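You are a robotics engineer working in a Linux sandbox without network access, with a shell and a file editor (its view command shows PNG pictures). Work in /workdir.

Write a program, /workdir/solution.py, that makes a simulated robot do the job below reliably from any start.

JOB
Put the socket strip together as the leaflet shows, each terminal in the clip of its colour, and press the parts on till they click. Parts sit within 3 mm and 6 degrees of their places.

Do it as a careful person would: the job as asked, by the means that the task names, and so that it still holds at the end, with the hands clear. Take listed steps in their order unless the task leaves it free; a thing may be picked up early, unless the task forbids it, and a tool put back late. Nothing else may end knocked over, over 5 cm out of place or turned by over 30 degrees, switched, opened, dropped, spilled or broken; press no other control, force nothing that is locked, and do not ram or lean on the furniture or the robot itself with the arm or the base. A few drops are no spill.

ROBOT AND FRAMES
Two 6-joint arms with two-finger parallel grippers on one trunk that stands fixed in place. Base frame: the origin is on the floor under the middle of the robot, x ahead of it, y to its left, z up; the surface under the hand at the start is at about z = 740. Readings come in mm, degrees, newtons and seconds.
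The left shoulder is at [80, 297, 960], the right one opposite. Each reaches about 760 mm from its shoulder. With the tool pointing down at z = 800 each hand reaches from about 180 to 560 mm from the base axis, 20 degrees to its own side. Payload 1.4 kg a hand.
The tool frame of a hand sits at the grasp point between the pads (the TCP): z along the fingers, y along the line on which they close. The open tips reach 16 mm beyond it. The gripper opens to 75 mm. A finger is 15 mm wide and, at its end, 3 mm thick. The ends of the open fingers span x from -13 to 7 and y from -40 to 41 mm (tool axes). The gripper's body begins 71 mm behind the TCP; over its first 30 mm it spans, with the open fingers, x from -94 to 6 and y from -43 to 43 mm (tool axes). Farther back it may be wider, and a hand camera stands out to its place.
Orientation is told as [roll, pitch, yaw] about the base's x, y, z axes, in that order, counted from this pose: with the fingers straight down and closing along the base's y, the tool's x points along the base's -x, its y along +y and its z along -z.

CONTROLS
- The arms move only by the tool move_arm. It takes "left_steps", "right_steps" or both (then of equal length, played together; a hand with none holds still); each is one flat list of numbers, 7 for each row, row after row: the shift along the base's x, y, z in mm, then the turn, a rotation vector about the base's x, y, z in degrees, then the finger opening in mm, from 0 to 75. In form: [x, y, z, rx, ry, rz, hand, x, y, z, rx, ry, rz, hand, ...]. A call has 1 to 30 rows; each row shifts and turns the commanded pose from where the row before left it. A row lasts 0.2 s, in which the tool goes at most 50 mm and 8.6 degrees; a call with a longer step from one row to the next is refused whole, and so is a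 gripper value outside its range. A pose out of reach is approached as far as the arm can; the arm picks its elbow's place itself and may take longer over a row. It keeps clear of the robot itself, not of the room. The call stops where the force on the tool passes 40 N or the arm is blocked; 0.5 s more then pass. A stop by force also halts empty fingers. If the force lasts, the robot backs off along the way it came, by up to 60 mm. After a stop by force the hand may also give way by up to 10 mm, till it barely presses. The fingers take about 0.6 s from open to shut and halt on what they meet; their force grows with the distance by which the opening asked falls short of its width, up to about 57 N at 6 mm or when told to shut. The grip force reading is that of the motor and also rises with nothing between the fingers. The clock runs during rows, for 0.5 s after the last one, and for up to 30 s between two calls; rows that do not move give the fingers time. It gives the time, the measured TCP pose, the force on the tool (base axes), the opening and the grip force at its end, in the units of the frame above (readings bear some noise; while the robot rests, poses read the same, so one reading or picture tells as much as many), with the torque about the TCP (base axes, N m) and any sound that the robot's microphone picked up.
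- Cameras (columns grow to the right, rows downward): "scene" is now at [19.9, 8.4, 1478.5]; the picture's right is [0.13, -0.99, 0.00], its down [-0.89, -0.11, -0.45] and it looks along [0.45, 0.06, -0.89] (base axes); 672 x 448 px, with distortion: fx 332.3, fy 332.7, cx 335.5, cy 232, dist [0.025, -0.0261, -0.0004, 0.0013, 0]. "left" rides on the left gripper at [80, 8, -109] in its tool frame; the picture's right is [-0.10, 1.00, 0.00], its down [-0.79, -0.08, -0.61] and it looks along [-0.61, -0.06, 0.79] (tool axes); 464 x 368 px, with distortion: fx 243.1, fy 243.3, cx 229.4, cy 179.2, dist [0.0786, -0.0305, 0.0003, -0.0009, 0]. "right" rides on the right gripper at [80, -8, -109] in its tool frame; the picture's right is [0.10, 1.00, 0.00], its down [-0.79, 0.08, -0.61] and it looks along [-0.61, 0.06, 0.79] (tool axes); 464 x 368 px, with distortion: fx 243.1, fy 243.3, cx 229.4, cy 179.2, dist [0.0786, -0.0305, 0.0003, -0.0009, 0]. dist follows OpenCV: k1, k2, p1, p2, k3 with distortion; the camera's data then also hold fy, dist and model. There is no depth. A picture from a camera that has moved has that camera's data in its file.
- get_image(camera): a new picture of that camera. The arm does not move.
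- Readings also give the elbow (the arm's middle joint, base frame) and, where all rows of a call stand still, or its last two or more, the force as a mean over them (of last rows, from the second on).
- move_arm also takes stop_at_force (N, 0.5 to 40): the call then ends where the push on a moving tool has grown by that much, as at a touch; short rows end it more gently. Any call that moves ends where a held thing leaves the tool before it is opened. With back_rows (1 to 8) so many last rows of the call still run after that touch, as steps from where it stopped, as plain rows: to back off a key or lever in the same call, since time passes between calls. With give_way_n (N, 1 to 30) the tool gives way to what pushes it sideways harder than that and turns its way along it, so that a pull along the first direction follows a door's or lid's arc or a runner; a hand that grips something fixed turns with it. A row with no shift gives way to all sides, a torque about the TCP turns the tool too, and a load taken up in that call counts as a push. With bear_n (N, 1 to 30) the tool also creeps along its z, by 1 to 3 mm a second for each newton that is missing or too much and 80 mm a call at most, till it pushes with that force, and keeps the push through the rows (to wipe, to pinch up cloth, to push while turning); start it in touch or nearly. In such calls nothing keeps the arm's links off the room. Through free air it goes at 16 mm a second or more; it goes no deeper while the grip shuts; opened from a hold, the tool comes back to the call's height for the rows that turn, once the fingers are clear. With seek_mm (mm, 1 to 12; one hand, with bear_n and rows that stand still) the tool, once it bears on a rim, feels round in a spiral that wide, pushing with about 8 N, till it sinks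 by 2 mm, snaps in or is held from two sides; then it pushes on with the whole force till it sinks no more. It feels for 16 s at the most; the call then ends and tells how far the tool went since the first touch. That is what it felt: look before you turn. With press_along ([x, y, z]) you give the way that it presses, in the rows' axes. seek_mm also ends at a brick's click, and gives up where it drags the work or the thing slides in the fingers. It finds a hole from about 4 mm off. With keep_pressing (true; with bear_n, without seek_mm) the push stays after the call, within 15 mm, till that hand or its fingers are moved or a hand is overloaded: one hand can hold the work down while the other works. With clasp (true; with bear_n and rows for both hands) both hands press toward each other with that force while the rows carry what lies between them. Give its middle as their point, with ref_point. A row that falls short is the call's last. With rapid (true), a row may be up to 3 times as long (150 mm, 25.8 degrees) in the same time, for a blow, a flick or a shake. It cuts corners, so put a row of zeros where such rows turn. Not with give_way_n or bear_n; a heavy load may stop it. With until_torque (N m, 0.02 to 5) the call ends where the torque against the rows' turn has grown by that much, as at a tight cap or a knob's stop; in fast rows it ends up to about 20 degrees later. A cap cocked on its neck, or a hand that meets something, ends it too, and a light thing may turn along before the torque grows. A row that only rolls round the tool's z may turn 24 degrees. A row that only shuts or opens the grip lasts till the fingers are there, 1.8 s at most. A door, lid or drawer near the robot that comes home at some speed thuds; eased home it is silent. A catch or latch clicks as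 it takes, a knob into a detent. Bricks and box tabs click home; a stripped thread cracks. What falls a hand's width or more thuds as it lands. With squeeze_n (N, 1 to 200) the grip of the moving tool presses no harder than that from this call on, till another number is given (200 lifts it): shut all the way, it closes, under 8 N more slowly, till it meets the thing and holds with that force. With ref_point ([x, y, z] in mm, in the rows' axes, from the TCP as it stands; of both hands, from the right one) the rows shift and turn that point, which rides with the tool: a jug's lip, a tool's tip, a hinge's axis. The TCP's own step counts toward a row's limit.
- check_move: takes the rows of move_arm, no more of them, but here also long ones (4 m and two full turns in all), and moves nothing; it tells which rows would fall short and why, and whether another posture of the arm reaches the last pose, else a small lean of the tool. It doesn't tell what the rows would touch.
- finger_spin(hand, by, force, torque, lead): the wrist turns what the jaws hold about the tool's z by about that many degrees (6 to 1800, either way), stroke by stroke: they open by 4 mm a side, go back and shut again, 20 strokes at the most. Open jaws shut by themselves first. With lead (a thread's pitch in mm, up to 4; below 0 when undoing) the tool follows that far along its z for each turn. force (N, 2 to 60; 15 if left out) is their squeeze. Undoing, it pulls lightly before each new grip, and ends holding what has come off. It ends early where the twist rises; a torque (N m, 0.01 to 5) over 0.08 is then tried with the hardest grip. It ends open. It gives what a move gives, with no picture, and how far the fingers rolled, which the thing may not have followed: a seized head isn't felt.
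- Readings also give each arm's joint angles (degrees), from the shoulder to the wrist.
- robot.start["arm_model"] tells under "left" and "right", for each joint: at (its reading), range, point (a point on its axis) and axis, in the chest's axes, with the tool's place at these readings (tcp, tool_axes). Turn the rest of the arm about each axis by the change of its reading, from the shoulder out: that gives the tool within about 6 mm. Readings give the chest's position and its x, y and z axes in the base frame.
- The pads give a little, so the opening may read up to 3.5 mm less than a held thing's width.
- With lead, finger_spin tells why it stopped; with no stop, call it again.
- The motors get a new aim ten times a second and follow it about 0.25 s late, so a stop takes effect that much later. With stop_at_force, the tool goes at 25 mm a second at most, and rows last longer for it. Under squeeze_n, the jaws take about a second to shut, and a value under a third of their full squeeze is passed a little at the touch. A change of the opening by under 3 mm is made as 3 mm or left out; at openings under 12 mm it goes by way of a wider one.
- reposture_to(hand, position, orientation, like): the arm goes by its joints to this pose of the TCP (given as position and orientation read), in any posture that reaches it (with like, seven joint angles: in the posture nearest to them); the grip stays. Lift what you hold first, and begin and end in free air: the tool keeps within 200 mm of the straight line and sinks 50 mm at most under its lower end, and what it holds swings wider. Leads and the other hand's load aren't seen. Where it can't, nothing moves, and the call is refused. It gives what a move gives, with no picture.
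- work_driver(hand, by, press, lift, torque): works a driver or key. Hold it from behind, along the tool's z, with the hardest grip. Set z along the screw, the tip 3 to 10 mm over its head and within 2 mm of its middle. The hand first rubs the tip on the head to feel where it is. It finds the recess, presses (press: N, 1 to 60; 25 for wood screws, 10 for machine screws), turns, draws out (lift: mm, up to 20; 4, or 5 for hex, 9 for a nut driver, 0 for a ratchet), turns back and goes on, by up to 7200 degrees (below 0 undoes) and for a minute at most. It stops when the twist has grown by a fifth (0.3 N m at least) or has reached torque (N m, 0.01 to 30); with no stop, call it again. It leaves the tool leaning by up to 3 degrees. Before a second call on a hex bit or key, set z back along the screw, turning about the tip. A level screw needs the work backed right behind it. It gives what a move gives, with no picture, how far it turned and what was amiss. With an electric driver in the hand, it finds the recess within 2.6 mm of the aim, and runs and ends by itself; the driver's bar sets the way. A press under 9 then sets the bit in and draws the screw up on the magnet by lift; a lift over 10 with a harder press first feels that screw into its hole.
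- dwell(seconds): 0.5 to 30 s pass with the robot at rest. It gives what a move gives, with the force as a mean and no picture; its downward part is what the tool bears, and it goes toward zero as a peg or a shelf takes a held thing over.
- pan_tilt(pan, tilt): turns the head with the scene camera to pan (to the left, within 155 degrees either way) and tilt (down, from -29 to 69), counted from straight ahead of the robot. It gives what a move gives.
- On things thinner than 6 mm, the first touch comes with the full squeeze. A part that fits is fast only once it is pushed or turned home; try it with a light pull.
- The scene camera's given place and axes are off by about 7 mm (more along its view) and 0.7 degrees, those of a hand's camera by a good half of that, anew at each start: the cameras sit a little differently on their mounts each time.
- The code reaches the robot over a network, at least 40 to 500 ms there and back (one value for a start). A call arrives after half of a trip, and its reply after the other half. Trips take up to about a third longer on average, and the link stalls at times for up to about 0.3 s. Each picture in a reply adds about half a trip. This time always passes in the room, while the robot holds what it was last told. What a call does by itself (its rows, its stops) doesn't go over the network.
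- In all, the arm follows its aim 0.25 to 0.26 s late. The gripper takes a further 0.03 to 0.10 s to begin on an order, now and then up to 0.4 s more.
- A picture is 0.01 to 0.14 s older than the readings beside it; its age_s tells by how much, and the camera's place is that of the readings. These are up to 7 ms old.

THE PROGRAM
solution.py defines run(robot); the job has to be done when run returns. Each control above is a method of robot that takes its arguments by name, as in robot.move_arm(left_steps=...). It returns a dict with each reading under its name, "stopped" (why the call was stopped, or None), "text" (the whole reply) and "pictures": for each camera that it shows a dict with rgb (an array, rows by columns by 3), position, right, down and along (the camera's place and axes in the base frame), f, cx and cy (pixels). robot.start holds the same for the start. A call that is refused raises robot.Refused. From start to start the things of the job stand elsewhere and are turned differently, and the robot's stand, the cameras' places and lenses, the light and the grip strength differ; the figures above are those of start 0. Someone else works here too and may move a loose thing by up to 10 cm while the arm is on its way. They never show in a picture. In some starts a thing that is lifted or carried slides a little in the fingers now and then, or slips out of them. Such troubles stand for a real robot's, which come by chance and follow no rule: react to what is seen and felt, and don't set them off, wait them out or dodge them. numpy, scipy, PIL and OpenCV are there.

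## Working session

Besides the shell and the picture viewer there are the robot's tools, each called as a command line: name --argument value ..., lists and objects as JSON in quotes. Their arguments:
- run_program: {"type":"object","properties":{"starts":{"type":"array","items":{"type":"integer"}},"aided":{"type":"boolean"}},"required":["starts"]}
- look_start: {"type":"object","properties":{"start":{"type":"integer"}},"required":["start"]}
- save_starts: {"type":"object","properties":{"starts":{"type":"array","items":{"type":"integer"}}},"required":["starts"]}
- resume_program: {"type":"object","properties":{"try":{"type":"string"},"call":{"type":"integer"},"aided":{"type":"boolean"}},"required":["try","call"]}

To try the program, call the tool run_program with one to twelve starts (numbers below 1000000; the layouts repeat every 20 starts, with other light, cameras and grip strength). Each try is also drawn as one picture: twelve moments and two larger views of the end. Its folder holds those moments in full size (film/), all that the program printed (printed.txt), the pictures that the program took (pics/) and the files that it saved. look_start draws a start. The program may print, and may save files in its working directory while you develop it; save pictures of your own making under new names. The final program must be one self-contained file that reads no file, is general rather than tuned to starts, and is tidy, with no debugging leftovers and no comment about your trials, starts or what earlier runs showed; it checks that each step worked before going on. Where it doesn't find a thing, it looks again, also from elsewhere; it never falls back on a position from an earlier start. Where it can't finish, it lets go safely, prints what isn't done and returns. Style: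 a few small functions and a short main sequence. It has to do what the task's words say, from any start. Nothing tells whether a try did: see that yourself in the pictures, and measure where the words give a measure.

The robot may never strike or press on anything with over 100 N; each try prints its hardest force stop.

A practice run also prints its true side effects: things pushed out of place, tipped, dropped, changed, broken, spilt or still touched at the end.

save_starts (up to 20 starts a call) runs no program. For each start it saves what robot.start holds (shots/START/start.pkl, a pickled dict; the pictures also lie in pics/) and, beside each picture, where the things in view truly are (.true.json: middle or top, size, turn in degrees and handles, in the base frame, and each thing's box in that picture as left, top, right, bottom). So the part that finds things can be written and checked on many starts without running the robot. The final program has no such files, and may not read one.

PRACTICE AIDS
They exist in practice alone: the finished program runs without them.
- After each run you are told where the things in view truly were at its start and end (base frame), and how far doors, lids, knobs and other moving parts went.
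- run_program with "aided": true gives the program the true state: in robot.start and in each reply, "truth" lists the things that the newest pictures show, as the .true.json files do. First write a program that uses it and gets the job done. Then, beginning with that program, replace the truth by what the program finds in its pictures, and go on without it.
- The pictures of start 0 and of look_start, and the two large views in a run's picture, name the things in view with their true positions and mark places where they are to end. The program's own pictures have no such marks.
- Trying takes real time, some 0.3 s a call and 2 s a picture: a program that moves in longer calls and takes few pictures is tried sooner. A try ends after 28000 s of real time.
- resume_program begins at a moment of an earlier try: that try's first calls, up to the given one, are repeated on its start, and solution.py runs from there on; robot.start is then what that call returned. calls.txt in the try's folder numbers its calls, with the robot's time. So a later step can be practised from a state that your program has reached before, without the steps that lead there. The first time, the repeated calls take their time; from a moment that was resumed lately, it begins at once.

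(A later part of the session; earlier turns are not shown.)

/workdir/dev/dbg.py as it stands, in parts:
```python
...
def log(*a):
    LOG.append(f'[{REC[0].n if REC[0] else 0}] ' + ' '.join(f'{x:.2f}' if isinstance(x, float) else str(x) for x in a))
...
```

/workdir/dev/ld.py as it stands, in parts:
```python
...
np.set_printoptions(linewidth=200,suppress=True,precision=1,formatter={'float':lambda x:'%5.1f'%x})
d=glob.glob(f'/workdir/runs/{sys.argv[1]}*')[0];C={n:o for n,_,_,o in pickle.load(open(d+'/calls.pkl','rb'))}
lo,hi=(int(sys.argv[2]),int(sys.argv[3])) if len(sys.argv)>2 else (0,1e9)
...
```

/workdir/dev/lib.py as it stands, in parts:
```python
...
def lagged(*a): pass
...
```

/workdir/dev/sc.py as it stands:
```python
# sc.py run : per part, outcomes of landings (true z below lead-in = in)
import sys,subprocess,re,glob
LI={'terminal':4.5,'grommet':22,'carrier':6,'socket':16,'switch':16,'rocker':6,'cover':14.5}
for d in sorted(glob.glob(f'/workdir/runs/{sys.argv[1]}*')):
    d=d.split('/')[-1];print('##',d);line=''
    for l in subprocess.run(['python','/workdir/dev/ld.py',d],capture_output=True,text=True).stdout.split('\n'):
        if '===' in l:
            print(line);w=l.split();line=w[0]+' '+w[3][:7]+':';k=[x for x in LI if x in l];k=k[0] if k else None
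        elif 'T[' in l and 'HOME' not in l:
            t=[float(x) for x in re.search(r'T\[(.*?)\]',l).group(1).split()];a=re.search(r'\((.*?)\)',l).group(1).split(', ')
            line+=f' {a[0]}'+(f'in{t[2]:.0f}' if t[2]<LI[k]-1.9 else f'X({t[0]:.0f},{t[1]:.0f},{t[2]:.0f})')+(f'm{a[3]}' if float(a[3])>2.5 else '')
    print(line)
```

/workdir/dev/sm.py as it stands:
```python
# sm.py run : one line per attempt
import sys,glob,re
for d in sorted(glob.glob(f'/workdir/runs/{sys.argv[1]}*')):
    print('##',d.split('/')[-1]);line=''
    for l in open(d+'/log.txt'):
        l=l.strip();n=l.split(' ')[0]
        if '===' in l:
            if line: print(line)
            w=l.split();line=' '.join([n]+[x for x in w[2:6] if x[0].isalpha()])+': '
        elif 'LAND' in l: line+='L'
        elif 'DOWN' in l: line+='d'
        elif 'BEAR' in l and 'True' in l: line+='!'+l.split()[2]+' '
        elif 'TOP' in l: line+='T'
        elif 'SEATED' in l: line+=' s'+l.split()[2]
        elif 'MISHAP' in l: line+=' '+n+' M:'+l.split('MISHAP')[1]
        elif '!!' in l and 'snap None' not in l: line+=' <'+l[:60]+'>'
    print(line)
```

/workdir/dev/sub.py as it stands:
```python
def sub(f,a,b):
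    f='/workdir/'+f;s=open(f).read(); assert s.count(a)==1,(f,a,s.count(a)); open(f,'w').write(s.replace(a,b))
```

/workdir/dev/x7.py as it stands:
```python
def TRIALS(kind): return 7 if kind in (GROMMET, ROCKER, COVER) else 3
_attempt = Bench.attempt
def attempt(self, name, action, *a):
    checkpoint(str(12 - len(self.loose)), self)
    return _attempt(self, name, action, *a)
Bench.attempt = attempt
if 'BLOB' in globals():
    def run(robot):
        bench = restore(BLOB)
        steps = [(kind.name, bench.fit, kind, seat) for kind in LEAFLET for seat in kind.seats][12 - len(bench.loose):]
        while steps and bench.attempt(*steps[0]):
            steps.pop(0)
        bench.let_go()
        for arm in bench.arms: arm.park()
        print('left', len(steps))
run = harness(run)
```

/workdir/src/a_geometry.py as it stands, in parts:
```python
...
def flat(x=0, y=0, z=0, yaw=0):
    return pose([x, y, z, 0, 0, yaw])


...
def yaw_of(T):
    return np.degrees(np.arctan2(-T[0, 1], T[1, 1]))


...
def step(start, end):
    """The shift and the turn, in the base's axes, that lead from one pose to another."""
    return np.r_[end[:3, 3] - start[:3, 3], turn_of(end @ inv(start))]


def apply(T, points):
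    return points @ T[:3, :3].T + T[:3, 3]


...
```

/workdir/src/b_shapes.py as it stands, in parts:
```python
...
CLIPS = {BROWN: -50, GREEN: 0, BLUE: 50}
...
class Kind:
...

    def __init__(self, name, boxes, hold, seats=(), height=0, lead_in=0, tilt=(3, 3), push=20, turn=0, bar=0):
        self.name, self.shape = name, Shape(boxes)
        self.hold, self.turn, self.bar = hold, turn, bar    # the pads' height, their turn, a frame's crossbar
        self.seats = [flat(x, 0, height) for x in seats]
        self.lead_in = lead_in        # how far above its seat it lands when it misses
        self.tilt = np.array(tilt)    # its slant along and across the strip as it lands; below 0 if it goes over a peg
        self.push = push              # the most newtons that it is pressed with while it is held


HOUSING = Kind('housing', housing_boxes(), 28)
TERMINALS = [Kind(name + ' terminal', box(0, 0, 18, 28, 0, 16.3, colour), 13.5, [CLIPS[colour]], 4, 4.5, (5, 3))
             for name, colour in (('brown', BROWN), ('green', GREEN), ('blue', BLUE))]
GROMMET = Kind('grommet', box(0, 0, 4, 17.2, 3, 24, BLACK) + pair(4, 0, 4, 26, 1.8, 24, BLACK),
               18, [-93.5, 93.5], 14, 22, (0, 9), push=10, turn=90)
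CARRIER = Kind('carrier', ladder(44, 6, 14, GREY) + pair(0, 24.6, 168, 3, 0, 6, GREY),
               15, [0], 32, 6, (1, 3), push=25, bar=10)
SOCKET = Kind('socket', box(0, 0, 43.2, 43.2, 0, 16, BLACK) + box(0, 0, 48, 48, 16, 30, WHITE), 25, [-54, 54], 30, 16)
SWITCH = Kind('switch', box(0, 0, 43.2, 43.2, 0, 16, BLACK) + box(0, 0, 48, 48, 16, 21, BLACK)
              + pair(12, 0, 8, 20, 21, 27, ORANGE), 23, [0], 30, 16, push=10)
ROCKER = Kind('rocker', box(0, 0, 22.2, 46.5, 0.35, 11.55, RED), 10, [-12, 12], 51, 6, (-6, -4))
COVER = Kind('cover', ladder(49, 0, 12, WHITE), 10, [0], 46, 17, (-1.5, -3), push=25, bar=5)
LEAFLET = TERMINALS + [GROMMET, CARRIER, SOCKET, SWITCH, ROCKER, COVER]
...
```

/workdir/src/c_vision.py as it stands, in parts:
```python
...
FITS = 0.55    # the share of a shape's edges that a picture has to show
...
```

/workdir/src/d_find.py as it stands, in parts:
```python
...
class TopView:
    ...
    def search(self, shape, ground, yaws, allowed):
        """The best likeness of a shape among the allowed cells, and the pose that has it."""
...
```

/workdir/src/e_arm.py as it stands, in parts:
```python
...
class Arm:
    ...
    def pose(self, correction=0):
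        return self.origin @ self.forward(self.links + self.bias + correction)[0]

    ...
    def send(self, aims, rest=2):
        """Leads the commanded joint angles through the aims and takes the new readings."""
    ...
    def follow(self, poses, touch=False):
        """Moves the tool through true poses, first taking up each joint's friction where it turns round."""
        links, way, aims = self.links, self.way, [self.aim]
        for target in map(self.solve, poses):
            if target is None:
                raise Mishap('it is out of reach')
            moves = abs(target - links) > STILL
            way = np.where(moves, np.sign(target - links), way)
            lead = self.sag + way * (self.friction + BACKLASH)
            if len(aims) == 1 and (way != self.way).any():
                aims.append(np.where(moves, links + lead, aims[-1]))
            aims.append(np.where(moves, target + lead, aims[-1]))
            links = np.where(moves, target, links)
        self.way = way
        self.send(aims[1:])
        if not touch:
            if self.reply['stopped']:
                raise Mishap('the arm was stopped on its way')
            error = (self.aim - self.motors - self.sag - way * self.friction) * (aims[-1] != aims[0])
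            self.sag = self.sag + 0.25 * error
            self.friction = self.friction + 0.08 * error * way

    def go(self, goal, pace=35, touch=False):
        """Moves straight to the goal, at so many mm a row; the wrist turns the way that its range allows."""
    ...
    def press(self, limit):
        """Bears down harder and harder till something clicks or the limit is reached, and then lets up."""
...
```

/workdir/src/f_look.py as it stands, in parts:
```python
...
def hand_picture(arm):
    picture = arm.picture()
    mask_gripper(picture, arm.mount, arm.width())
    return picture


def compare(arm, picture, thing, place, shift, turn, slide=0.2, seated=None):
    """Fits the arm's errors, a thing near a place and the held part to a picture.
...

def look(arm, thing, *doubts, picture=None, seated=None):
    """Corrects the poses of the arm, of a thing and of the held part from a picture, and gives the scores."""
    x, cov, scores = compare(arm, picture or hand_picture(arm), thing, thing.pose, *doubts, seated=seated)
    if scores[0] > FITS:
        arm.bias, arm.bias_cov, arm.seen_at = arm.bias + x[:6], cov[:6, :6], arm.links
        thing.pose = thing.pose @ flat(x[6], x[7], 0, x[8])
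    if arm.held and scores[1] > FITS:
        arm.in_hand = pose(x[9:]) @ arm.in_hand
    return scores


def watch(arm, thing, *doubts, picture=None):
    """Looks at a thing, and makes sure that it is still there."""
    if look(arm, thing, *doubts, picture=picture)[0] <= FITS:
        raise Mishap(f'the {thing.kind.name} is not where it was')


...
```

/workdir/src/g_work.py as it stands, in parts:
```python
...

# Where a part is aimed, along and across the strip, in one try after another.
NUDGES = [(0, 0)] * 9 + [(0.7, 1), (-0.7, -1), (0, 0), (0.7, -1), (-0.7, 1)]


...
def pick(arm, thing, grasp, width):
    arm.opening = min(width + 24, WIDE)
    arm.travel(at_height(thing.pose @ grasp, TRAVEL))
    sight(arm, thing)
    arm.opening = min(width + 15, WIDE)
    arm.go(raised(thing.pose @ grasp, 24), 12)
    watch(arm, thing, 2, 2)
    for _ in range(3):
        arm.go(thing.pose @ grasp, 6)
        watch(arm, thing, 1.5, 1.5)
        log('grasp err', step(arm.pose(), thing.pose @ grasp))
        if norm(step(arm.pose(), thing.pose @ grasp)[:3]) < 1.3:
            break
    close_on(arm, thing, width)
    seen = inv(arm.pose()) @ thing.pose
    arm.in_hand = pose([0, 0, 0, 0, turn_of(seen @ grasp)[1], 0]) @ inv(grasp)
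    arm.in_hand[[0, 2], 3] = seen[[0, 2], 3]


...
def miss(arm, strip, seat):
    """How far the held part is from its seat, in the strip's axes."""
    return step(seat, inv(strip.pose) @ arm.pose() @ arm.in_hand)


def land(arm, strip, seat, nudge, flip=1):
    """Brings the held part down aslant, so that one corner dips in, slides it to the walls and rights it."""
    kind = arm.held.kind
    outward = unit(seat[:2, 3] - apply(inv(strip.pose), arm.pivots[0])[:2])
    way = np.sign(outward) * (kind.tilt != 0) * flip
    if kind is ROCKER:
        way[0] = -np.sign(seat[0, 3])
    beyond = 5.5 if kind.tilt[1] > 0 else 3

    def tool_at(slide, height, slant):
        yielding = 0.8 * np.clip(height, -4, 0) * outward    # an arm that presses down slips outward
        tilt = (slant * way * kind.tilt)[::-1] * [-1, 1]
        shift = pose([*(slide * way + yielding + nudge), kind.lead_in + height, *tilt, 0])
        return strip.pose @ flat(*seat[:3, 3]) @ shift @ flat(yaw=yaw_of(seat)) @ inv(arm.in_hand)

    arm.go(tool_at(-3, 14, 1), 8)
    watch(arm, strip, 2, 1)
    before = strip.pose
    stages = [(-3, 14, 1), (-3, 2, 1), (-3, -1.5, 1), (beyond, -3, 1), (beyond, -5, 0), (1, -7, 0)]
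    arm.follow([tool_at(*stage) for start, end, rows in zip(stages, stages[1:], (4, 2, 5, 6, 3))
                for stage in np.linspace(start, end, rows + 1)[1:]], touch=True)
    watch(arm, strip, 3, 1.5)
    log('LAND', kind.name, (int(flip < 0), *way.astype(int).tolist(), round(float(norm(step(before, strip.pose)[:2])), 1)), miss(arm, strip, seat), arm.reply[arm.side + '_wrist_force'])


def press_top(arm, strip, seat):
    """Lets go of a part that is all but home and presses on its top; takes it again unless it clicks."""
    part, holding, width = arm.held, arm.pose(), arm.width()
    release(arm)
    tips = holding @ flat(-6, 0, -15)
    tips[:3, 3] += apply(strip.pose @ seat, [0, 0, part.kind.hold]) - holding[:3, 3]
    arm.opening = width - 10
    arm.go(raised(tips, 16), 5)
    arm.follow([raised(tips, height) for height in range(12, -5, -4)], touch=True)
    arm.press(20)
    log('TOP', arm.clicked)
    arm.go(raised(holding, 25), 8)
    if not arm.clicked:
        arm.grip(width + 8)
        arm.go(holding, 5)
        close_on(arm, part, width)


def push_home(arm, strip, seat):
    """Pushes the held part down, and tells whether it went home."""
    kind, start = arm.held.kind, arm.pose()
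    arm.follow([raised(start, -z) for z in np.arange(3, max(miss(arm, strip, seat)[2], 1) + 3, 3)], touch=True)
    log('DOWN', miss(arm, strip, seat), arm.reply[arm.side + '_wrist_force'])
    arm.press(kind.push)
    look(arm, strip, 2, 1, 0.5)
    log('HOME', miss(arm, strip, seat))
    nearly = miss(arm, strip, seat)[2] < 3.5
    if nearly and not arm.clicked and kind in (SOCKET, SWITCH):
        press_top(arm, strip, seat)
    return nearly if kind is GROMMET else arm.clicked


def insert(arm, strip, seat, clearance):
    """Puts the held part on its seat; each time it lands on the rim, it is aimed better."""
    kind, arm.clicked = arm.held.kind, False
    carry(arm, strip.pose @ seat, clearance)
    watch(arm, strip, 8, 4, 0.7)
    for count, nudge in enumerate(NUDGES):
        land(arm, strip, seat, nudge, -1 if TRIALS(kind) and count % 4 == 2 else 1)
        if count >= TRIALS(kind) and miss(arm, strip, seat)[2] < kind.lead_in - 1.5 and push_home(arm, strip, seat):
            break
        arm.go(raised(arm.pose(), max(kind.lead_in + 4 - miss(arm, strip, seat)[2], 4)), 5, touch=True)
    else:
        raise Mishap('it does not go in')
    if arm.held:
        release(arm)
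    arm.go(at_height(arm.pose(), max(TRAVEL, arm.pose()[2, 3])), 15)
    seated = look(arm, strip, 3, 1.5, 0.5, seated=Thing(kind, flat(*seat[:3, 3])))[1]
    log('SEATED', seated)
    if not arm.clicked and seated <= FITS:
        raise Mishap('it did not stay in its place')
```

View /workdir/pics/m0.png

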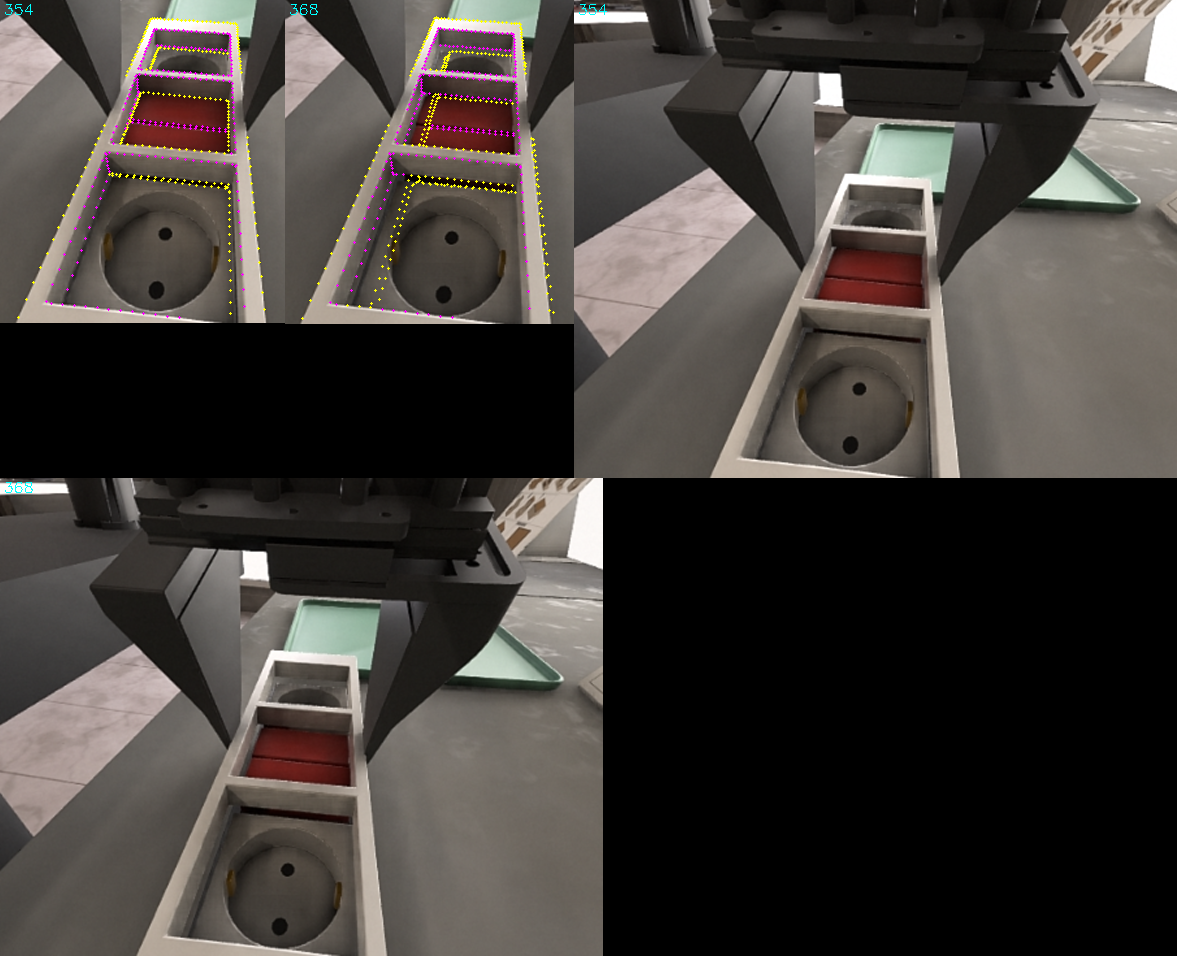

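```bash
cd /workdir; cat dev/sub.py; python - <<'E'
exec(open('dev/sub.py').read())
sub('src/f_look.py','''def look(arm, thing, *doubts, picture=None, seated=None):
    """Corrects the poses of the arm, of a thing and of the held part from a picture, and gives the scores."""
    x, cov, scores = compare(arm, picture or hand_picture(arm), thing, thing.pose, *doubts, seated=seated)
''','''def look(arm, thing, shift, turn, slide=0.2, picture=None, seated=None):
    """Corrects the poses of the arm, of a thing and of the held part from a picture, and gives the scores."""
    picture = picture or hand_picture(arm)
    x, cov, scores = compare(arm, picture, thing, thing.pose, shift, turn, slide, seated)
    for score, doubts in zip(scores, [(10, 4, slide)] + [(shift, turn, 4)] * bool(arm.held)):
        if score < FITS + 0.15:    # the thing may have been moved, or the part may have slid in the fingers
            wider = compare(arm, picture, thing, thing.pose, *doubts, seated)
            if wider[2].sum() > scores.sum() + 0.1:
                log('WIDER', doubts, scores, wider[2])
                x, cov, scores = wider
''')
sub('src/b_shapes.py',"13.5, [CLIPS[colour]], 4, 4.5, (5, 3))","14.5, [CLIPS[colour]], 4, 4.5, (8, 5))")
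sub('src/b_shapes.py',"18, [-93.5, 93.5], 14, 22, (0, 9), push=10","18, [-93.5, 93.5], 14, 22, (-5, 9), push=10")
sub('src/b_shapes.py',"15, [0], 32, 6, (1, 3), push=25","16, [0], 32, 6, (1, 4), push=25")
sub('src/b_shapes.py',"tilt=(3, 3)","tilt=(4, 4)")
sub('src/b_shapes.py',"10, [-12, 12], 51, 6, (-6, -4))","11, [-12, 12], 51, 6, (-11, -5))")
sub('src/b_shapes.py',"10, [0], 46, 17, (-1.5, -3), push=25","11, [0], 46, 15.5, (-3, -4), push=25")
sub('src/g_work.py','''    for _ in range(3):
        arm.go(thing.pose @ grasp, 6)
        watch(arm, thing, 1.5, 1.5)
        log('grasp err', step(arm.pose(), thing.pose @ grasp))
        if norm(step(arm.pose(), thing.pose @ grasp)[:3]) < 1.3:
            break
''','''    for _ in range(6):
        arm.go(thing.pose @ grasp, 6)
        watch(arm, thing, 1.5, 1.5)
        error = step(arm.pose(), thing.pose @ grasp)
        log('grasp err', error)
        if norm(error[:2]) < 2.8 and abs(error[2]) < 1.2:
            break
''')
s=open('src/g_work.py').read()
a=s.index('def land(');b=s.index('def press_top(')
s=s[:a]+'''def land(arm, strip, seat, flips, depth):
    """Brings the held part down aslant, so that one corner dips in, slides it to the walls and rights it."""
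    kind = arm.held.kind
    way = np.sign(seat[:2, 3] - apply(inv(strip.pose), arm.pivots[0])[:2]) * flips
    if kind is ROCKER:
        way[0] = -np.sign(seat[0, 3])

    def tool_at(along, across, height, slant):
        tilt = (slant * way * kind.tilt)[::-1] * [-1, 1]
        shift = pose([*(way * [along, across]), kind.lead_in + height, *tilt, 0])
        return strip.pose @ flat(*seat[:3, 3]) @ shift @ flat(yaw=yaw_of(seat)) @ inv(arm.in_hand)

    first, second = (2 - depth, -1 - depth) if kind is GROMMET else (-depth, -depth)
    start = (-2.5, -2) if kind is GROMMET else (-3, -3)
    stages = [(*start, 14, 1), (*start, 4, 1), (*start, first, 1), (5, start[1], first, 1), (3, 0, second, 1),
              (2, 5, second, 1), (2, 3, second - 3, 0), (0.5, 0.5, -7, 0)]
    arm.go(tool_at(*stages[0]), 8)
    watch(arm, strip, 4, 1.5)
    before = strip.pose
    paths = [[tool_at(*stage) for stage in np.linspace(start, end, rows + 1)[1:]]
             for start, end, rows in zip(stages, stages[1:], (3, 2, 5, 2, 3, 7, 2))]
    for a, b in ((0, 2), (2, 3), (3, 5), (5, 7)):
        arm.follow(sum(paths[a:b], []), touch=True)
        log('STAGE', miss(arm, strip, seat)[:5] * [*way, 1, -way[1], way[0]] - [0, 0, kind.lead_in, 0, 0])
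    look(arm, strip, 3, 1.5)
    log('LAND', kind.name, (f'{flips[0] < 0:d}{flips[1] < 0:d}d{depth}', *way.astype(int).tolist(), round(float(norm(step(before, strip.pose)[:2])), 1)), miss(arm, strip, seat), arm.reply[arm.side + '_wrist_force'])


'''+s[b:]
open('src/g_work.py','w').write(s)
sub('src/g_work.py',"arm.opening = width - 10","arm.opening = width - 7")
sub('src/g_work.py',"    arm.press(20)\n","    arm.press(max(part.kind.push, 20))\n")
sub('src/g_work.py',"if nearly and not arm.clicked and kind in (SOCKET, SWITCH):","if nearly and not arm.clicked and kind is not GROMMET:")
sub('src/g_work.py','''    for count, nudge in enumerate(NUDGES):
        land(arm, strip, seat, nudge, -1 if TRIALS(kind) and count % 4 == 2 else 1)
''','''    for count, (flips, depth) in enumerate(LANDINGS):
        land(arm, strip, seat, flips, depth)
''')
sub('src/g_work.py','''# Where a part is aimed, along and across the strip, in one try after another.
NUDGES = [(0, 0)] * 9 + [(0.7, 1), (-0.7, -1), (0, 0), (0.7, -1), (-0.7, 1)]
''','''# How a part is landed in one try after another: the ways that it slides, and how far it is pressed.
LANDINGS = [((1, 1), 0), ((-1, -1), 1.5), ((1, 1), 1.5), ((-1, -1), 0), ((1, -1), 0.7), ((-1, 1), 0.7)] * 3
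''')
sub('src/e_arm.py','''        self.send(aims[1:])
        if not touch:''','''        self.send(aims[1:])
        lagged(self, aims, (self.sag, self.friction), touch, links)
        if not touch:''')
E
sed -i '1s/.*/def TRIALS(kind): return 5 if kind in (GROMMET, ROCKER, COVER) else 3/' dev/x7.py; dev/build.sh x7.py
```

```text
def sub(f,a,b):
    f='/workdir/'+f;s=open(f).read(); assert s.count(a)==1,(f,a,s.count(a)); open(f,'w').write(s.replace(a,b))
```

run_program --starts '[3,4]' --aided true

```text
start 3: the program ran to its end; ended at 1903 s after 1021 calls; force stops 0; side effects: none; picture: runs/025_start3/film.png
truly, at the start (base frame, mm): socket housing middle [503.0, 50.0, 759.0], turned -59.0 degrees; cable grommet middle [478.0, 371.0, 756.0], turned -88.0 degrees; cable grommet middle [482.0, 281.0, 756.0], turned -88.0 degrees; brown terminal middle [413.0, 253.0, 752.0], turned -88.0 degrees; green terminal middle [407.0, 393.0, 752.0], turned -88.0 degrees; blue terminal middle [410.0, 323.0, 752.0], turned -88.0 degrees; carrier frame middle [585.0, 331.0, 751.0], turned -88.0 degrees; socket module middle [478.0, -164.0, 759.0], turned -99.0 degrees; socket module middle [453.0, -322.0, 759.0], turned -99.0 degrees; switch module middle [465.0, -243.0, 757.0], turned -99.0 degrees; switch rocker middle [393.0, -191.0, 750.0], turned -99.0 degrees; switch rocker middle [380.0, -270.0, 750.0], turned -99.0 degrees; cover frame middle [559.0, -258.0, 750.0], turned -99.0 degrees; green module tray middle [485.0, -247.0, 746.0], turned -99.0 degrees; green terminal tray middle [510.0, 327.0, 746.0], turned -88.0 degrees
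truly, at the end (base frame, mm): socket housing middle [388.0, 22.0, 759.0], turned -85.0 degrees; cable grommet middle [396.0, -72.0, 766.0], turned -85.0 degrees; brown terminal middle [383.0, 72.0, 753.0], turned -85.0 degrees; green terminal middle [388.0, 22.0, 753.0], turned -86.0 degrees; blue terminal middle [392.0, -28.0, 753.0], turned -86.0 degrees; carrier frame middle [388.0, 22.0, 779.0], turned -85.0 degrees; socket module middle [392.0, -32.0, 785.0], turned -85.0 degrees; socket module middle [383.0, 76.0, 785.0], turned -85.0 degrees; switch module middle [388.0, 22.0, 784.0], turned -85.0 degrees; switch rocker middle [387.0, 34.0, 797.0], turned -86.0 degrees; switch rocker middle [388.0, 10.0, 797.0], turned -87.0 degrees; cover frame middle [388.0, 22.0, 792.0], turned -85.0 degrees; green terminal tray middle [510.0, 327.0, 746.0], turned -88.0 degrees; green module tray middle [485.0, -247.0, 746.0], turned -99.0 degrees; spray rose middle [640.0, -555.0, 754.0], turned -90.0 degrees
grommet: it is out of reach
rocker: it is out of reach
the socket strip is together

start 4: the program ran to its end; ended at 1309 s after 633 calls; force stops 0; side effects: none; picture: runs/025_start4/film.png
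truly, at the start (base frame, mm): socket housing middle [459.0, 174.0, 759.0], turned -64.0 degrees; cable grommet middle [441.0, 511.0, 756.0], turned -84.0 degrees; cable grommet middle [449.0, 422.0, 756.0], turned -84.0 degrees; brown terminal middle [382.0, 390.0, 752.0], turned -84.0 degrees; green terminal middle [368.0, 529.0, 752.0], turned -84.0 degrees; blue terminal middle [375.0, 460.0, 752.0], turned -84.0 degrees; carrier frame middle [549.0, 477.0, 751.0], turned -84.0 degrees; socket module middle [456.0, -52.0, 759.0], turned -90.0 degrees; socket module middle [455.0, -212.0, 759.0], turned -90.0 degrees; switch module middle [455.0, -132.0, 757.0], turned -90.0 degrees; switch rocker middle [375.0, -92.0, 750.0], turned -90.0 degrees; switch rocker middle [375.0, -172.0, 750.0], turned -90.0 degrees; cover frame middle [550.0, -133.0, 750.0], turned -90.0 degrees; green terminal tray middle [475.0, 469.0, 746.0], turned -84.0 degrees; green module tray middle [475.0, -132.0, 746.0], turned -90.0 degrees; spray rose middle [640.0, -455.0, 754.0], turned -90.0 degrees
truly, at the end (base frame, mm): socket housing middle [469.0, 148.0, 759.0], turned -63.0 degrees; cable grommet middle [426.0, 502.0, 756.0], turned -88.0 degrees; cable grommet middle [426.0, 232.0, 766.0], turned -63.0 degrees; brown terminal middle [446.0, 192.0, 753.0], turned -62.0 degrees; green terminal middle [469.0, 148.0, 753.0], turned 117.0 degrees; blue terminal middle [492.0, 104.0, 753.0], turned -63.0 degrees; carrier frame middle [549.0, 477.0, 751.0], turned -84.0 degrees; socket module middle [456.0, -52.0, 759.0], turned -90.0 degrees; socket module middle [455.0, -212.0, 759.0], turned -90.0 degrees; switch module middle [455.0, -132.0, 757.0], turned -90.0 degrees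; switch rocker middle [375.0, -92.0, 750.0], turned -90.0 degrees; switch rocker middle [375.0, -172.0, 750.0], turned -90.0 degrees; cover frame middle [550.0, -133.0, 750.0], turned -90.0 degrees; green terminal tray middle [475.0, 469.0, 746.0], turned -84.0 degrees; spray rose middle [640.0, -455.0, 754.0], turned -90.0 degrees; swirl ring middle [640.0, -530.0, 754.0], turned -90.0 degrees
grommet: it is out of reach
grommet: it is out of reach
grommet: it is out of reach
grommet: it is out of reach
grommet: it is out of reach
grommet: it is out of reach
not done: grommet, carrier, socket, socket, switch, rocker, rocker, cover
```

```bash
cd /workdir; python dev/sm.py 025; python dev/sc.py 025; grep -h "WIDER\|served" runs/025*/log.txt | cut -c1-120
```

```text
## 025_start3
[4] move housing left: 
[23] fit brown terminal left: LLLLLd!15  s0.82
[87] fit green terminal left: LLLLLLLd!15  s0.86
[162] fit blue terminal left: LLLLLLd!15  s0.86
[229] fit grommet left: LLLLLLLd s0.89
[303] fit grommet left: LLLLL [353] M: grommet it is out of reach
[363] fit grommet left: LLLLL <[416] !! resync [-0.29 -1.07  6.02 -3.84  0.76 -0.45]>LLLLLd s0.95
[461] move carrier left: 
[485] fit carrier left: LLLLd!20  s0.73
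[544] fit socket right: LLLLLd!15  s0.96
[613] fit socket right: LLLLLd!15  s0.95
[674] fit switch right: LLLLd!20 T s0.88
[732] fit rocker right: LLLL [774] M: rocker it is out of reach
[784] fit rocker right: LLLLLLLLd!15 T s0.89
[877] fit rocker right: LLLLLLd!15  s0.94
[952] fit cover right: LLLLLLd!15  s0.97
## 025_start4
[4] fit brown terminal left: LLLLLd!15  s0.85
[69] fit green terminal left: LLLLLd!15  s0.85
[128] fit blue terminal left: LLLLLLd!15  s0.85
[199] fit grommet left: LLLLLLd s0.72
[267] fit grommet left: LLLLL [317] M: grommet it is out of reach
[327] fit grommet left: LLLLL [377] M: grommet it is out of reach
[387] fit grommet left: LLLLL [437] M: grommet it is out of reach
[447] fit grommet left: LLLLL [497] M: grommet it is out of reach
[507] fit grommet left: LLLLL [559] M: grommet it is out of reach
[569] fit grommet left: LLLLL [623] M: grommet it is out of reach
## 025_start3

[4] housing:
[23] brown: '00d0'X(-0,2,5) '11d1.5'X(1,2,4)m3.0 '00d1.5'in1 '11d0'X(5,4,4)m3.5 '01d0.7'in1
[87] green: '00d0'X(2,-0,5) '11d1.5'X(3,5,5)m3.0 '00d1.5'in1m3.2 '11d0'X(3,4,5)m3.7 '01d0.7'X(2,1,5) '10d0.7'X(-0,4,5) '00d0'in1m4.6
[162] blue: '00d0'X(1,2,5) '11d1.5'X(1,4,5) '00d1.5'in1m3.1 '11d0'X(1,3,5) '01d0.7'X(0,3,5) '10d0.7'in1
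[229] grommet: '00d0'in15 '11d1.5'X(-2,4,23) '00d1.5'X(-0,-1,21) '11d0'X(-4,4,23)m3.1 '01d0.7'X(0,2,21)m3.0 '10d0.7'X(3,2,24)m3.7 '00d0'in13
[303] grommet: '00d0'in9 '11d1.5'X(0,3,22) '00d1.5'X(-1,3,22)m3.3 '11d0'X(-0,2,22) '01d0.7'X(-2,-2,24)m6.1
[363] grommet: '00d0'in12m4.1 '11d1.5'X(0,5,23) '00d1.5'in10 '11d0'X(0,2,22) '01d0.7'X(2,1,23)m4.1 '10d0.7'X(4,3,24)m3.2 '00d0'X(2,4,23) '11d1.5'X(-0,4,21) '00d1.5'X(0,3,22) '11d0'in10m3.9
[461] carrier:
[485] carrier: '00d0'in1 '11d1.5'in1 '00d1.5'in1m3.5 '11d0'X(2,1,5)
[544] socket: '00d0'in1m2.9 '11d1.5'X(-5,-0,16) '00d1.5'in1m2.7 '11d0'X(-4,-1,16) '01d0.7'in10
[613] socket: '00d0'X(-2,6,15) '11d1.5'X(0,-0,15) '00d1.5'in8 '11d0'X(-1,4,15) '01d0.7'in11
[674] switch: '00d0'X(-2,7,16) '11d1.5'in11 '00d1.5'in7 '11d0'X(-1,0,15)
[732] rocker: '00d0'X(2,5,5)m2.7 '11d1.5'X(0,3,5)m3.2 '00d1.5'in2 '11d0'in1m3.7
[784] rocker: '00d0'X(2,7,5)m2.7 '11d1.5'in1 '00d1.5'X(2,4,5) '11d0'in1m2.9 '01d0.7'in1 '10d0.7'X(1,1,5) '00d0'X(3,6,5)m3.0 '11d1.5'in1
[877] rocker: '00d0'in3 '11d1.5'in1 '00d1.5'in2m4.2 '11d0'in1 '01d0.7'in1 '10d0.7'in3
[952] cover: '00d0'X(0,1,13) '11d1.5'X(0,0,13) '00d1.5'in10 '11d0'X(0,0,13) '01d0.7'in8 '10d0.7'in8m4.0
## 025_start4

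[4] brown: '00d0'in1 '11d1.5'in1 '00d1.5'in1 '11d0'X(3,3,5)m2.7 '01d0.7'in1
[69] green: '00d0'X(4,3,5) '11d1.5'X(3,2,5)m3.0 '00d1.5'in1m3.9 '11d0'X(1,0,4) '01d0.7'in1m3.1
[128] blue: '00d0'in1 '11d1.5'in1 '00d1.5'in1m3.2 '11d0'X(0,0,4) '01d0.7'X(0,3,5) '10d0.7'in1
[199] grommet: '00d0'in16 '11d1.5'in12 '00d1.5'in15 '11d0'X(-2,4,24) '01d0.7'in11m3.9 '10d0.7'in14m2.7
[267] grommet: '00d0'X(3,8,24) '11d1.5'X(1,4,22) '00d1.5'in12 '11d0'in17 '01d0.7'in18m5.0
[327] grommet: '00d0'in19 '11d1.5'X(-0,2,22) '00d1.5'in12 '11d0'in15 '01d0.7'in15m7.8
[387] grommet: '00d0'X(6,6,24) '11d1.5'X(-0,2,22) '00d1.5'X(0,4,22) '11d0'X(-0,1,22) '01d0.7'in16m3.7
[447] grommet: '00d0'X(0,4,22) '11d1.5'X(2,4,24) '00d1.5'X(-0,3,22)m4.1 '11d0'X(-0,4,22) '01d0.7'X(-3,1,24)m5.0
[507] grommet: '00d0'X(1,6,22) '11d1.5'X(0,8,22) '00d1.5'X(0,7,22) '11d0'X(-0,4,22) '01d0.7'in17m8.3
[569] grommet: '00d0'X(0,6,22)m2.6 '11d1.5'X(-1,8,22) '00d1.5'in10m3.3 '11d0'X(-0,5,22) '01d0.7'in12m10.0
[4] served 0 3
[56] WIDER (4, 1.5, 4) [0.84 0.67] [0.84 0.78]
[61] WIDER (3, 1.5, 4) [0.74 0.42] [0.73 0.67]
[64] WIDER (4, 1.5, 4) [0.8  0.58] [0.89 0.9 ]
[123] WIDER (4, 1.5, 4) [0.88 0.61] [0.88 0.82]
[147] WIDER (4, 1.5, 4) [0.92 0.53] [0.91 0.68]
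[158] WIDER (2, 1, 4) [0.8  0.17] [0.79 0.58]
[190] WIDER (4, 1.5, 4) [0.9  0.65] [0.9  0.85]
[509] WIDER (3, 1.5, 4) [0.72 0.45] [0.72 0.67]
[744] WIDER (4, 1.5, 4) [0.79 0.63] [0.78 0.78]
[773] WIDER (3, 1.5, 4) [0.73 0.62] [0.72 0.78]
[798] WIDER (4, 1.5, 4) [0.8  0.67] [0.8 0.9]
[835] WIDER (3, 1.5, 4) [0.72 0.63] [0.71 0.84]
[846] WIDER (4, 1.5, 4) [0.81 0.44] [0.81 0.93]
[859] WIDER (3, 1.5, 4) [0.72 0.68] [0.72 0.81]
[902] WIDER (3, 1.5, 4) [0.86 0.43] [0.87 0.77]
[905] WIDER (4, 1.5, 4) [0.87 0.22] [0.84 0.8 ]
[918] WIDER (3, 1.5, 4) [0.79 0.5 ] [0.79 0.73]
[4] served 2 2
[97] WIDER (4, 1.5, 4) [0.96 0.56] [0.96 0.79]
[491] WIDER (10, 4, 0.2) [0.56 0.88] [0.86 0.88]
[553] WIDER (10, 4, 0.2) [0.6  0.87] [0.81 0.87]
```

```bash
cd /workdir; cat > dev/st.py <<'E'
# st.py run from to : stages of landings (along, across, height, tilts), in the sweep's directions
import sys,glob,re,subprocess,numpy as np
d=glob.glob(f'/workdir/runs/{sys.argv[1]}*')[0];lo,hi=int(sys.argv[2]),int(sys.argv[3])
T={l.split()[0]:re.search(r'T\[.*?\]',l).group() for l in subprocess.run(['python','/workdir/dev/ld.py',d.split('/')[-1]],capture_output=True,text=True).stdout.split('\n') if 'T[' in l}
line=''
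for l in open(d+'/log.txt'):
    n=int(l[1:l.index(']')])
    if not lo<=n<=hi: continue
    if '===' in l: print(l.strip()[:30]);line=''
    elif 'STAGE' in l:
        v=[float(x) for x in re.search(r'STAGE \[(.*?)\]',l).group(1).split()];line+='|%5.1f%5.1f%5.1f'%tuple(v[:3])+('%4.0f%3.0f'%(v[4],v[3]) if len(v)>3 else '')
    elif 'LAND' in l: print(n,re.search(r'\(.*\)',l).group().replace(' ','').replace("'",'')[1:-1].ljust(17),line,T.get(str(n),'').replace('  ',' '));line=''
E
python dev/st.py 025_start3 20 303; python dev/st.py 025_start3 544 880
```

```text
[23] === fit brown terminal le
45 00d0,1,1,0.7      | -2.0 -1.0  1.0   8  5|  2.4 -2.7  1.1   8  5|  2.2  3.5  1.6   8  5|  2.5  4.4  0.2  -0 -1 T[ -0.0  2.1  5.0]
53 11d1.5,-1,-1,3.0  | -3.8 -2.0 -1.3   8  5|  1.4 -3.5 -0.1   9  5|  1.9  3.5 -2.2   8  5|  1.2  1.0 -1.9  -0  0 T[ 1.0  2.0  4.0]
61 00d1.5,1,1,0.3    | -2.3 -3.3 -0.7   8  5|  3.2 -4.2 -1.0   8  5|  3.4  3.0 -1.6   8  5|  2.1  1.0 -3.6  -0 -0 T[ -1.0  1.1  1.0]
69 11d0,-1,-1,3.5    | -2.4 -1.9 -0.4   8  5|  3.0 -2.5  0.6   8  5|  2.9  3.8 -0.1   8  5| -1.8 -3.6 -1.4   1  1 T[ 4.9  4.2  4.0]
77 01d0.7,1,-1,1.2   | -2.1 -2.6 -0.1   8  5|  2.9 -3.9 -0.1   8  5|  1.1  2.6  0.5   8  5|  2.4  0.3 -4.9  -0  0 T[ -1.0  0.0  1.0]
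[87] === fit green terminal le
104 00d0,1,1,1.6      | -3.0 -0.5  1.0   8  4|  4.3 -1.4  2.3   8  5|  3.4  2.0  1.9   8  5|  5.4  0.4  0.6  -0 -0 T[ 2.0 -0.0  5.0]
112 11d1.5,-1,-1,3.0  | -4.8 -2.9 -0.0   8  5|  1.0 -5.0  0.4   8  5|  2.6  2.0 -0.7   8  5|  0.8 -3.5 -1.3   0  0 T[ 2.9  5.1  5.0]
120 00d1.5,1,1,3.2    | -1.9 -0.2  0.3   8  5|  3.4 -2.3 -0.1   8  5|  3.5  1.8 -0.8   8  5|  5.3  0.5 -2.8  -0 -0 T[ 0.0  0.0  1.0]
128 11d0,-1,-1,3.7    | -2.7 -3.6  0.2   8  5|  1.7 -2.4  0.5   8  5|  2.6  2.6  0.4   8  5| -0.1 -4.8 -1.6   1  1 T[ 2.9  4.1  5.0]
136 01d0.7,1,-1,1.7   | -3.4 -3.8  0.5   8  5|  3.8 -3.9  0.1   8  5|  4.2 -0.0  0.9   8  6|  4.3  1.9 -2.4  -0  0 T[ 2.0  1.0  5.0]
144 10d0.7,-1,1,1.5   | -3.8 -2.1  0.1   8  5|  0.6 -2.4 -0.2   8  5|  0.2  3.1  1.0   8  5| -0.8  4.9 -1.9   0 -1 T[ -0.1  4.0  5.0]
152 00d0,1,1,4.6      | -0.5 -2.0  0.5   8  5|  2.8 -1.3 -0.6   8  5|  3.4  1.5  0.1   8  5|  5.8  0.0 -2.2  -1 -0 T[ 0.0  0.0  1.0]
[162] === fit blue terminal le
179 00d0,1,1,2.2      | -0.5 -0.3  3.8   7  5|  1.6 -0.6  1.2   8  5|  2.7  6.2  2.7   8  5|  4.5  2.1  1.2  -0 -1 T[ 1.0  2.0  5.0]
187 11d1.5,-1,-1,1.9  | -1.7 -4.2 -0.2   8  5|  0.5 -4.0  0.8   9  5|  1.6  1.6 -0.4   8  6|  1.4 -3.4 -0.8   0  0 T[ 0.9  3.8  5.0]
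195 00d1.5,1,1,3.1    | -8.0 -7.1  1.6   9  6|  1.2 -3.6  0.4   8  6|  3.4  5.1 -0.6   8  5|  4.5  0.7 -1.8  -0 -0 T[ 0.0 -0.7  1.0]
203 11d0,-1,-1,2.1    | -4.2 -4.9  2.9   8  5|  1.8 -3.0  1.6   8  5|  2.0  2.1  1.0   8  5|  2.0 -2.8 -0.6   0  0 T[ 1.0  3.0  5.0]
211 01d0.7,1,-1,1.4   | -2.6 -4.4  1.0   8  5| -0.4 -5.2  0.9   9  5|  1.2 -1.6  1.8   8  6|  1.1 -0.8  0.1   0  0 T[ 0.0  3.0  5.0]
219 10d0.7,-1,1,2.2   | -3.0 -2.0 -0.2   8  5|  1.5 -1.5  0.9   8  5|  1.8  2.4 -0.7   8  5|  1.5  3.3 -4.0   0 -0 T[ 0.0  0.1  1.0]
[229] === fit grommet left 3.0
246 00d0,1,1,1.0      | -3.0 -1.1  4.1  -5  9|  1.3 -2.8  1.4  -5  9|  2.1  2.4 -1.0  -5  9|  0.8  3.1 -4.9  -0  0 T[ 0.5  0.0 15.0]
254 11d1.5,-1,-1,1.6  | -2.9 -2.1  1.3  -5  9|  4.1 -3.4  2.3  -5  9|  2.0 -0.7  1.9  -5 10|  1.2 -1.0  0.6  -0  0 T[ -2.5  4.0 23.0]
262 00d1.5,1,1,2.5    | -3.2 -1.3  4.3  -5  9| -1.1  0.1  4.6  -5  9|  1.2  3.1  4.5  -5 10|  2.1  4.0  1.3  -1 -1 T[ -0.5 -0.6 21.0]
270 11d0,-1,-1,3.1    | -3.5 -1.8  1.9  -5  9|  3.4 -2.5  2.8  -5  9|  3.4 -1.6  2.5  -5 10|  0.4 -4.0  1.1   0  1 T[ -3.6  4.3 23.0]
278 01d0.7,1,-1,3.0   | -1.9 -1.9  1.1  -5  9|  0.8 -2.9  0.2  -5  9|  1.1  0.3  0.1  -5 10|  3.0 -3.9  0.1  -1  1 T[ 0.4  1.8 21.0]
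286 10d0.7,-1,1,3.7   | -4.2 -0.6  4.4  -5  9|  1.5  2.1  5.7  -5  8|  1.7  2.9  4.4  -5  9|  1.1  2.2  2.8  -0 -0 T[ 3.4  1.9 24.0]
294 00d0,1,1,1.0      | -2.5 -0.2  4.0  -5  9|  1.1 -1.2  2.1  -4  9|  1.5 -0.9 -2.3  -5 10|  0.0  1.8 -6.0   0 -0 T[ 0.4  0.1 13.0]
[303] === fit grommet left 5.0
[544] === fit socket right 5.7
571 00d0,-1,1,2.9     | -4.1 -2.3  1.3   4  4|  0.2 -1.5 -1.4   4  4|  1.8  1.4  0.2   4  4| -2.9 -0.3-11.9   1  1 T[ 1.0  0.1  1.0]
579 11d1.5,1,-1,2.2   | -0.3  0.1 -3.9   3  4|  2.0 -0.1 -4.8   4  4|  3.1  1.2 -4.6   4  4| -2.5  1.0 -1.3   1  0 T[ -5.0 -0.0 16.0]
587 00d1.5,-1,1,2.7   | -3.0 -4.4  0.8   4  4|  1.1 -1.0 -0.5   5  4|  1.7  1.1 -1.2   4  5| -2.1 -0.9-11.8   1  1 T[ 0.0  0.0  1.0]
595 11d0,1,-1,1.8     | -0.4  0.1 -2.9   3  3|  1.2 -0.5 -2.4   4  3|  2.1  0.6 -1.9   4  4| -1.5  0.7 -1.5   1  0 T[ -4.0 -1.0 16.0]
603 01d0.7,-1,-1,2.2  | -1.6 -3.5  1.0   4  4|  1.4 -6.2  2.1   4  4|  0.8 -0.6  0.5   4  4|  1.7  3.7 -6.8   0 -0 T[ 0.0  0.9 10.0]
[613] === fit socket right 3.0
632 00d0,-1,1,0.9     | -2.4 -0.9  1.0   4  4|  2.6 -1.2  1.0   4  4|  1.9  4.4  2.0   4  4|  2.9  4.5 -0.3  -1 -1 T[ -2.0  6.0 15.0]
640 11d1.5,1,-1,0.6   | -3.5 -2.8 -0.2   4  4|  0.0 -3.0 -0.6   5  4|  1.1  1.3 -0.2   4  5|  1.0  0.3 -3.4  -0 -0 T[ 0.0 -0.0 15.0]
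648 00d1.5,-1,1,0.3   | -2.7 -1.1 -0.9   4  4|  1.2 -2.2 -0.4   4  4|  1.8  0.3 -0.7   4  5|  1.5  0.4 -7.8  -0  0 T[ 0.0 -0.0  8.0]
656 11d0,1,-1,1.7     | -2.9 -2.1 -1.1   4  4|  0.3 -3.8  0.1   5  4|  1.7  2.0  0.3   4  4|  0.3 -3.5 -2.6   0  1 T[ -1.0  4.0 15.0]
664 01d0.7,-1,-1,1.0  | -2.7 -3.0  0.3   4  4|  2.1 -4.0  0.6   4  4|  1.0  2.2 -1.5   4  4|  1.4  1.6 -6.7   0  0 T[ 0.0 -0.0 11.0]
[674] === fit switch right 3.3
691 00d0,-1,1,0.6     | -1.0 -2.0 -0.0   4  4|  4.7 -0.2  1.6   4  4|  4.3  5.6  1.3   4  4|  4.2  6.0  0.0  -1 -1 T[ -2.0  7.0 16.0]
699 11d1.5,1,-1,0.5   | -2.8 -4.2 -2.0   4  4| -0.5 -4.1 -1.1   5  4| -0.2  0.5 -2.1   5  4| -0.4  0.2 -7.0   0  0 T[ -1.0  0.0 11.0]
707 00d1.5,-1,1,0.9   | -0.1 -1.8 -0.9   4  4|  1.7 -1.3 -1.4   4  4|  2.8  0.9 -1.1   4  5|  1.6  1.1 -7.9   0  0 T[ 1.0  1.0  7.0]
715 11d0,1,-1,0.2     | -3.5 -3.3  0.1   4  4|  0.3 -1.6 -1.0   5  4|  0.2  0.8 -0.9   4  4| -1.3  0.6 -3.5   0  0 T[ -1.0  0.0 15.0]
[732] === fit rocker right 3.8
749 00d0,1,1,2.7      |  4.5-10.9  0.1 -13 -3|  3.5 -9.1  1.3 -11 -4|  1.7  4.0  1.3 -11 -5| -1.0  1.1 -1.0  -0 -0 T[ 2.0  5.0  5.0]
757 11d1.5,1,-1,3.2   | -6.3 -4.1  1.5 -11 -5| -5.7 -4.7  1.6  -9 -4| -1.1 -4.7  1.9 -10 -3|  1.8  2.6  0.1  -0 -0 T[ 0.1  3.2  5.0]
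765 00d1.5,1,1,1.7    | -6.1 -1.2  3.8 -11 -6| -3.7 -2.3  0.9 -10 -5|  1.1  1.6  1.0 -11 -5| -1.4 -1.6 -2.8  -0 -0 T[ 1.0  0.2  2.0]
773 11d0,1,-1,3.7     | -4.5 -2.7  0.3 -11 -5| -5.2 -4.6  1.7  -9 -4| -2.4 -3.5  1.8 -10 -4|  1.6  4.8 -4.0  -0 -1 T[ 1.0  0.4  1.0]
[784] === fit rocker right 3.3
803 00d0,1,1,2.7      |  4.3 -8.3  1.0 -13 -3|  2.7 -5.9  1.6 -11 -4|  1.7  5.7  2.1 -11 -5| -1.4  3.8 -0.9  -1 -1 T[ 2.3  7.3  5.0]
811 11d1.5,1,-1,2.2   | -4.4 -4.9 -0.3 -11 -5| -2.3 -5.3  1.1 -10 -4| -0.4 -3.7  1.1 -10 -4|  1.1  3.4 -4.5  -0 -1 T[ 1.0  0.4  1.0]
819 00d1.5,1,1,2.3    | -5.3 -0.7  3.5 -10 -6|  0.5 -1.4 -0.2 -11 -5|  1.8  4.1  1.6 -11 -5| -0.6  2.0  0.3  -0 -1 T[ 2.1  4.3  5.0]
827 11d0,1,-1,2.9     | -6.0 -5.6  5.0 -11 -5| -3.2 -4.5  1.3 -10 -4| -0.5 -2.9  1.5 -10 -4|  1.6  4.3 -4.6  -1 -1 T[ -0.0 -0.4  1.0]
835 01d0.7,1,-1,2.5   | -5.1 -5.5  3.2 -11 -5| -2.3 -5.7  0.9 -10 -4| -2.6 -4.3  1.1 -10 -3|  1.2  3.5 -4.3  -0 -0 T[ -0.0 -0.2  1.0]
843 10d0.7,1,1,2.1    | -5.1 -1.8  2.9 -11 -5|  0.1 -2.2 -0.1 -11 -5|  0.9  1.1  0.5 -11 -5| -2.1 -1.8 -1.4   0  0 T[ 1.0  0.8  5.0]
851 00d0,1,1,3.0      |  5.3 -9.6  0.4 -13 -3|  3.4 -6.6  1.0 -11 -4|  2.1  4.8  1.1 -11 -5| -1.3  3.3 -1.4  -0 -1 T[ 3.4  5.6  5.0]
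859 11d1.5,1,-1,2.5   | -6.1 -5.3  3.4 -10 -4| -2.7 -4.1  0.6 -10 -5| -0.9 -3.2  0.3 -10 -4|  0.6  4.0 -4.9  -0 -1 T[ 0.0  0.8  1.0]
[877] === fit rocker right 3.0
```

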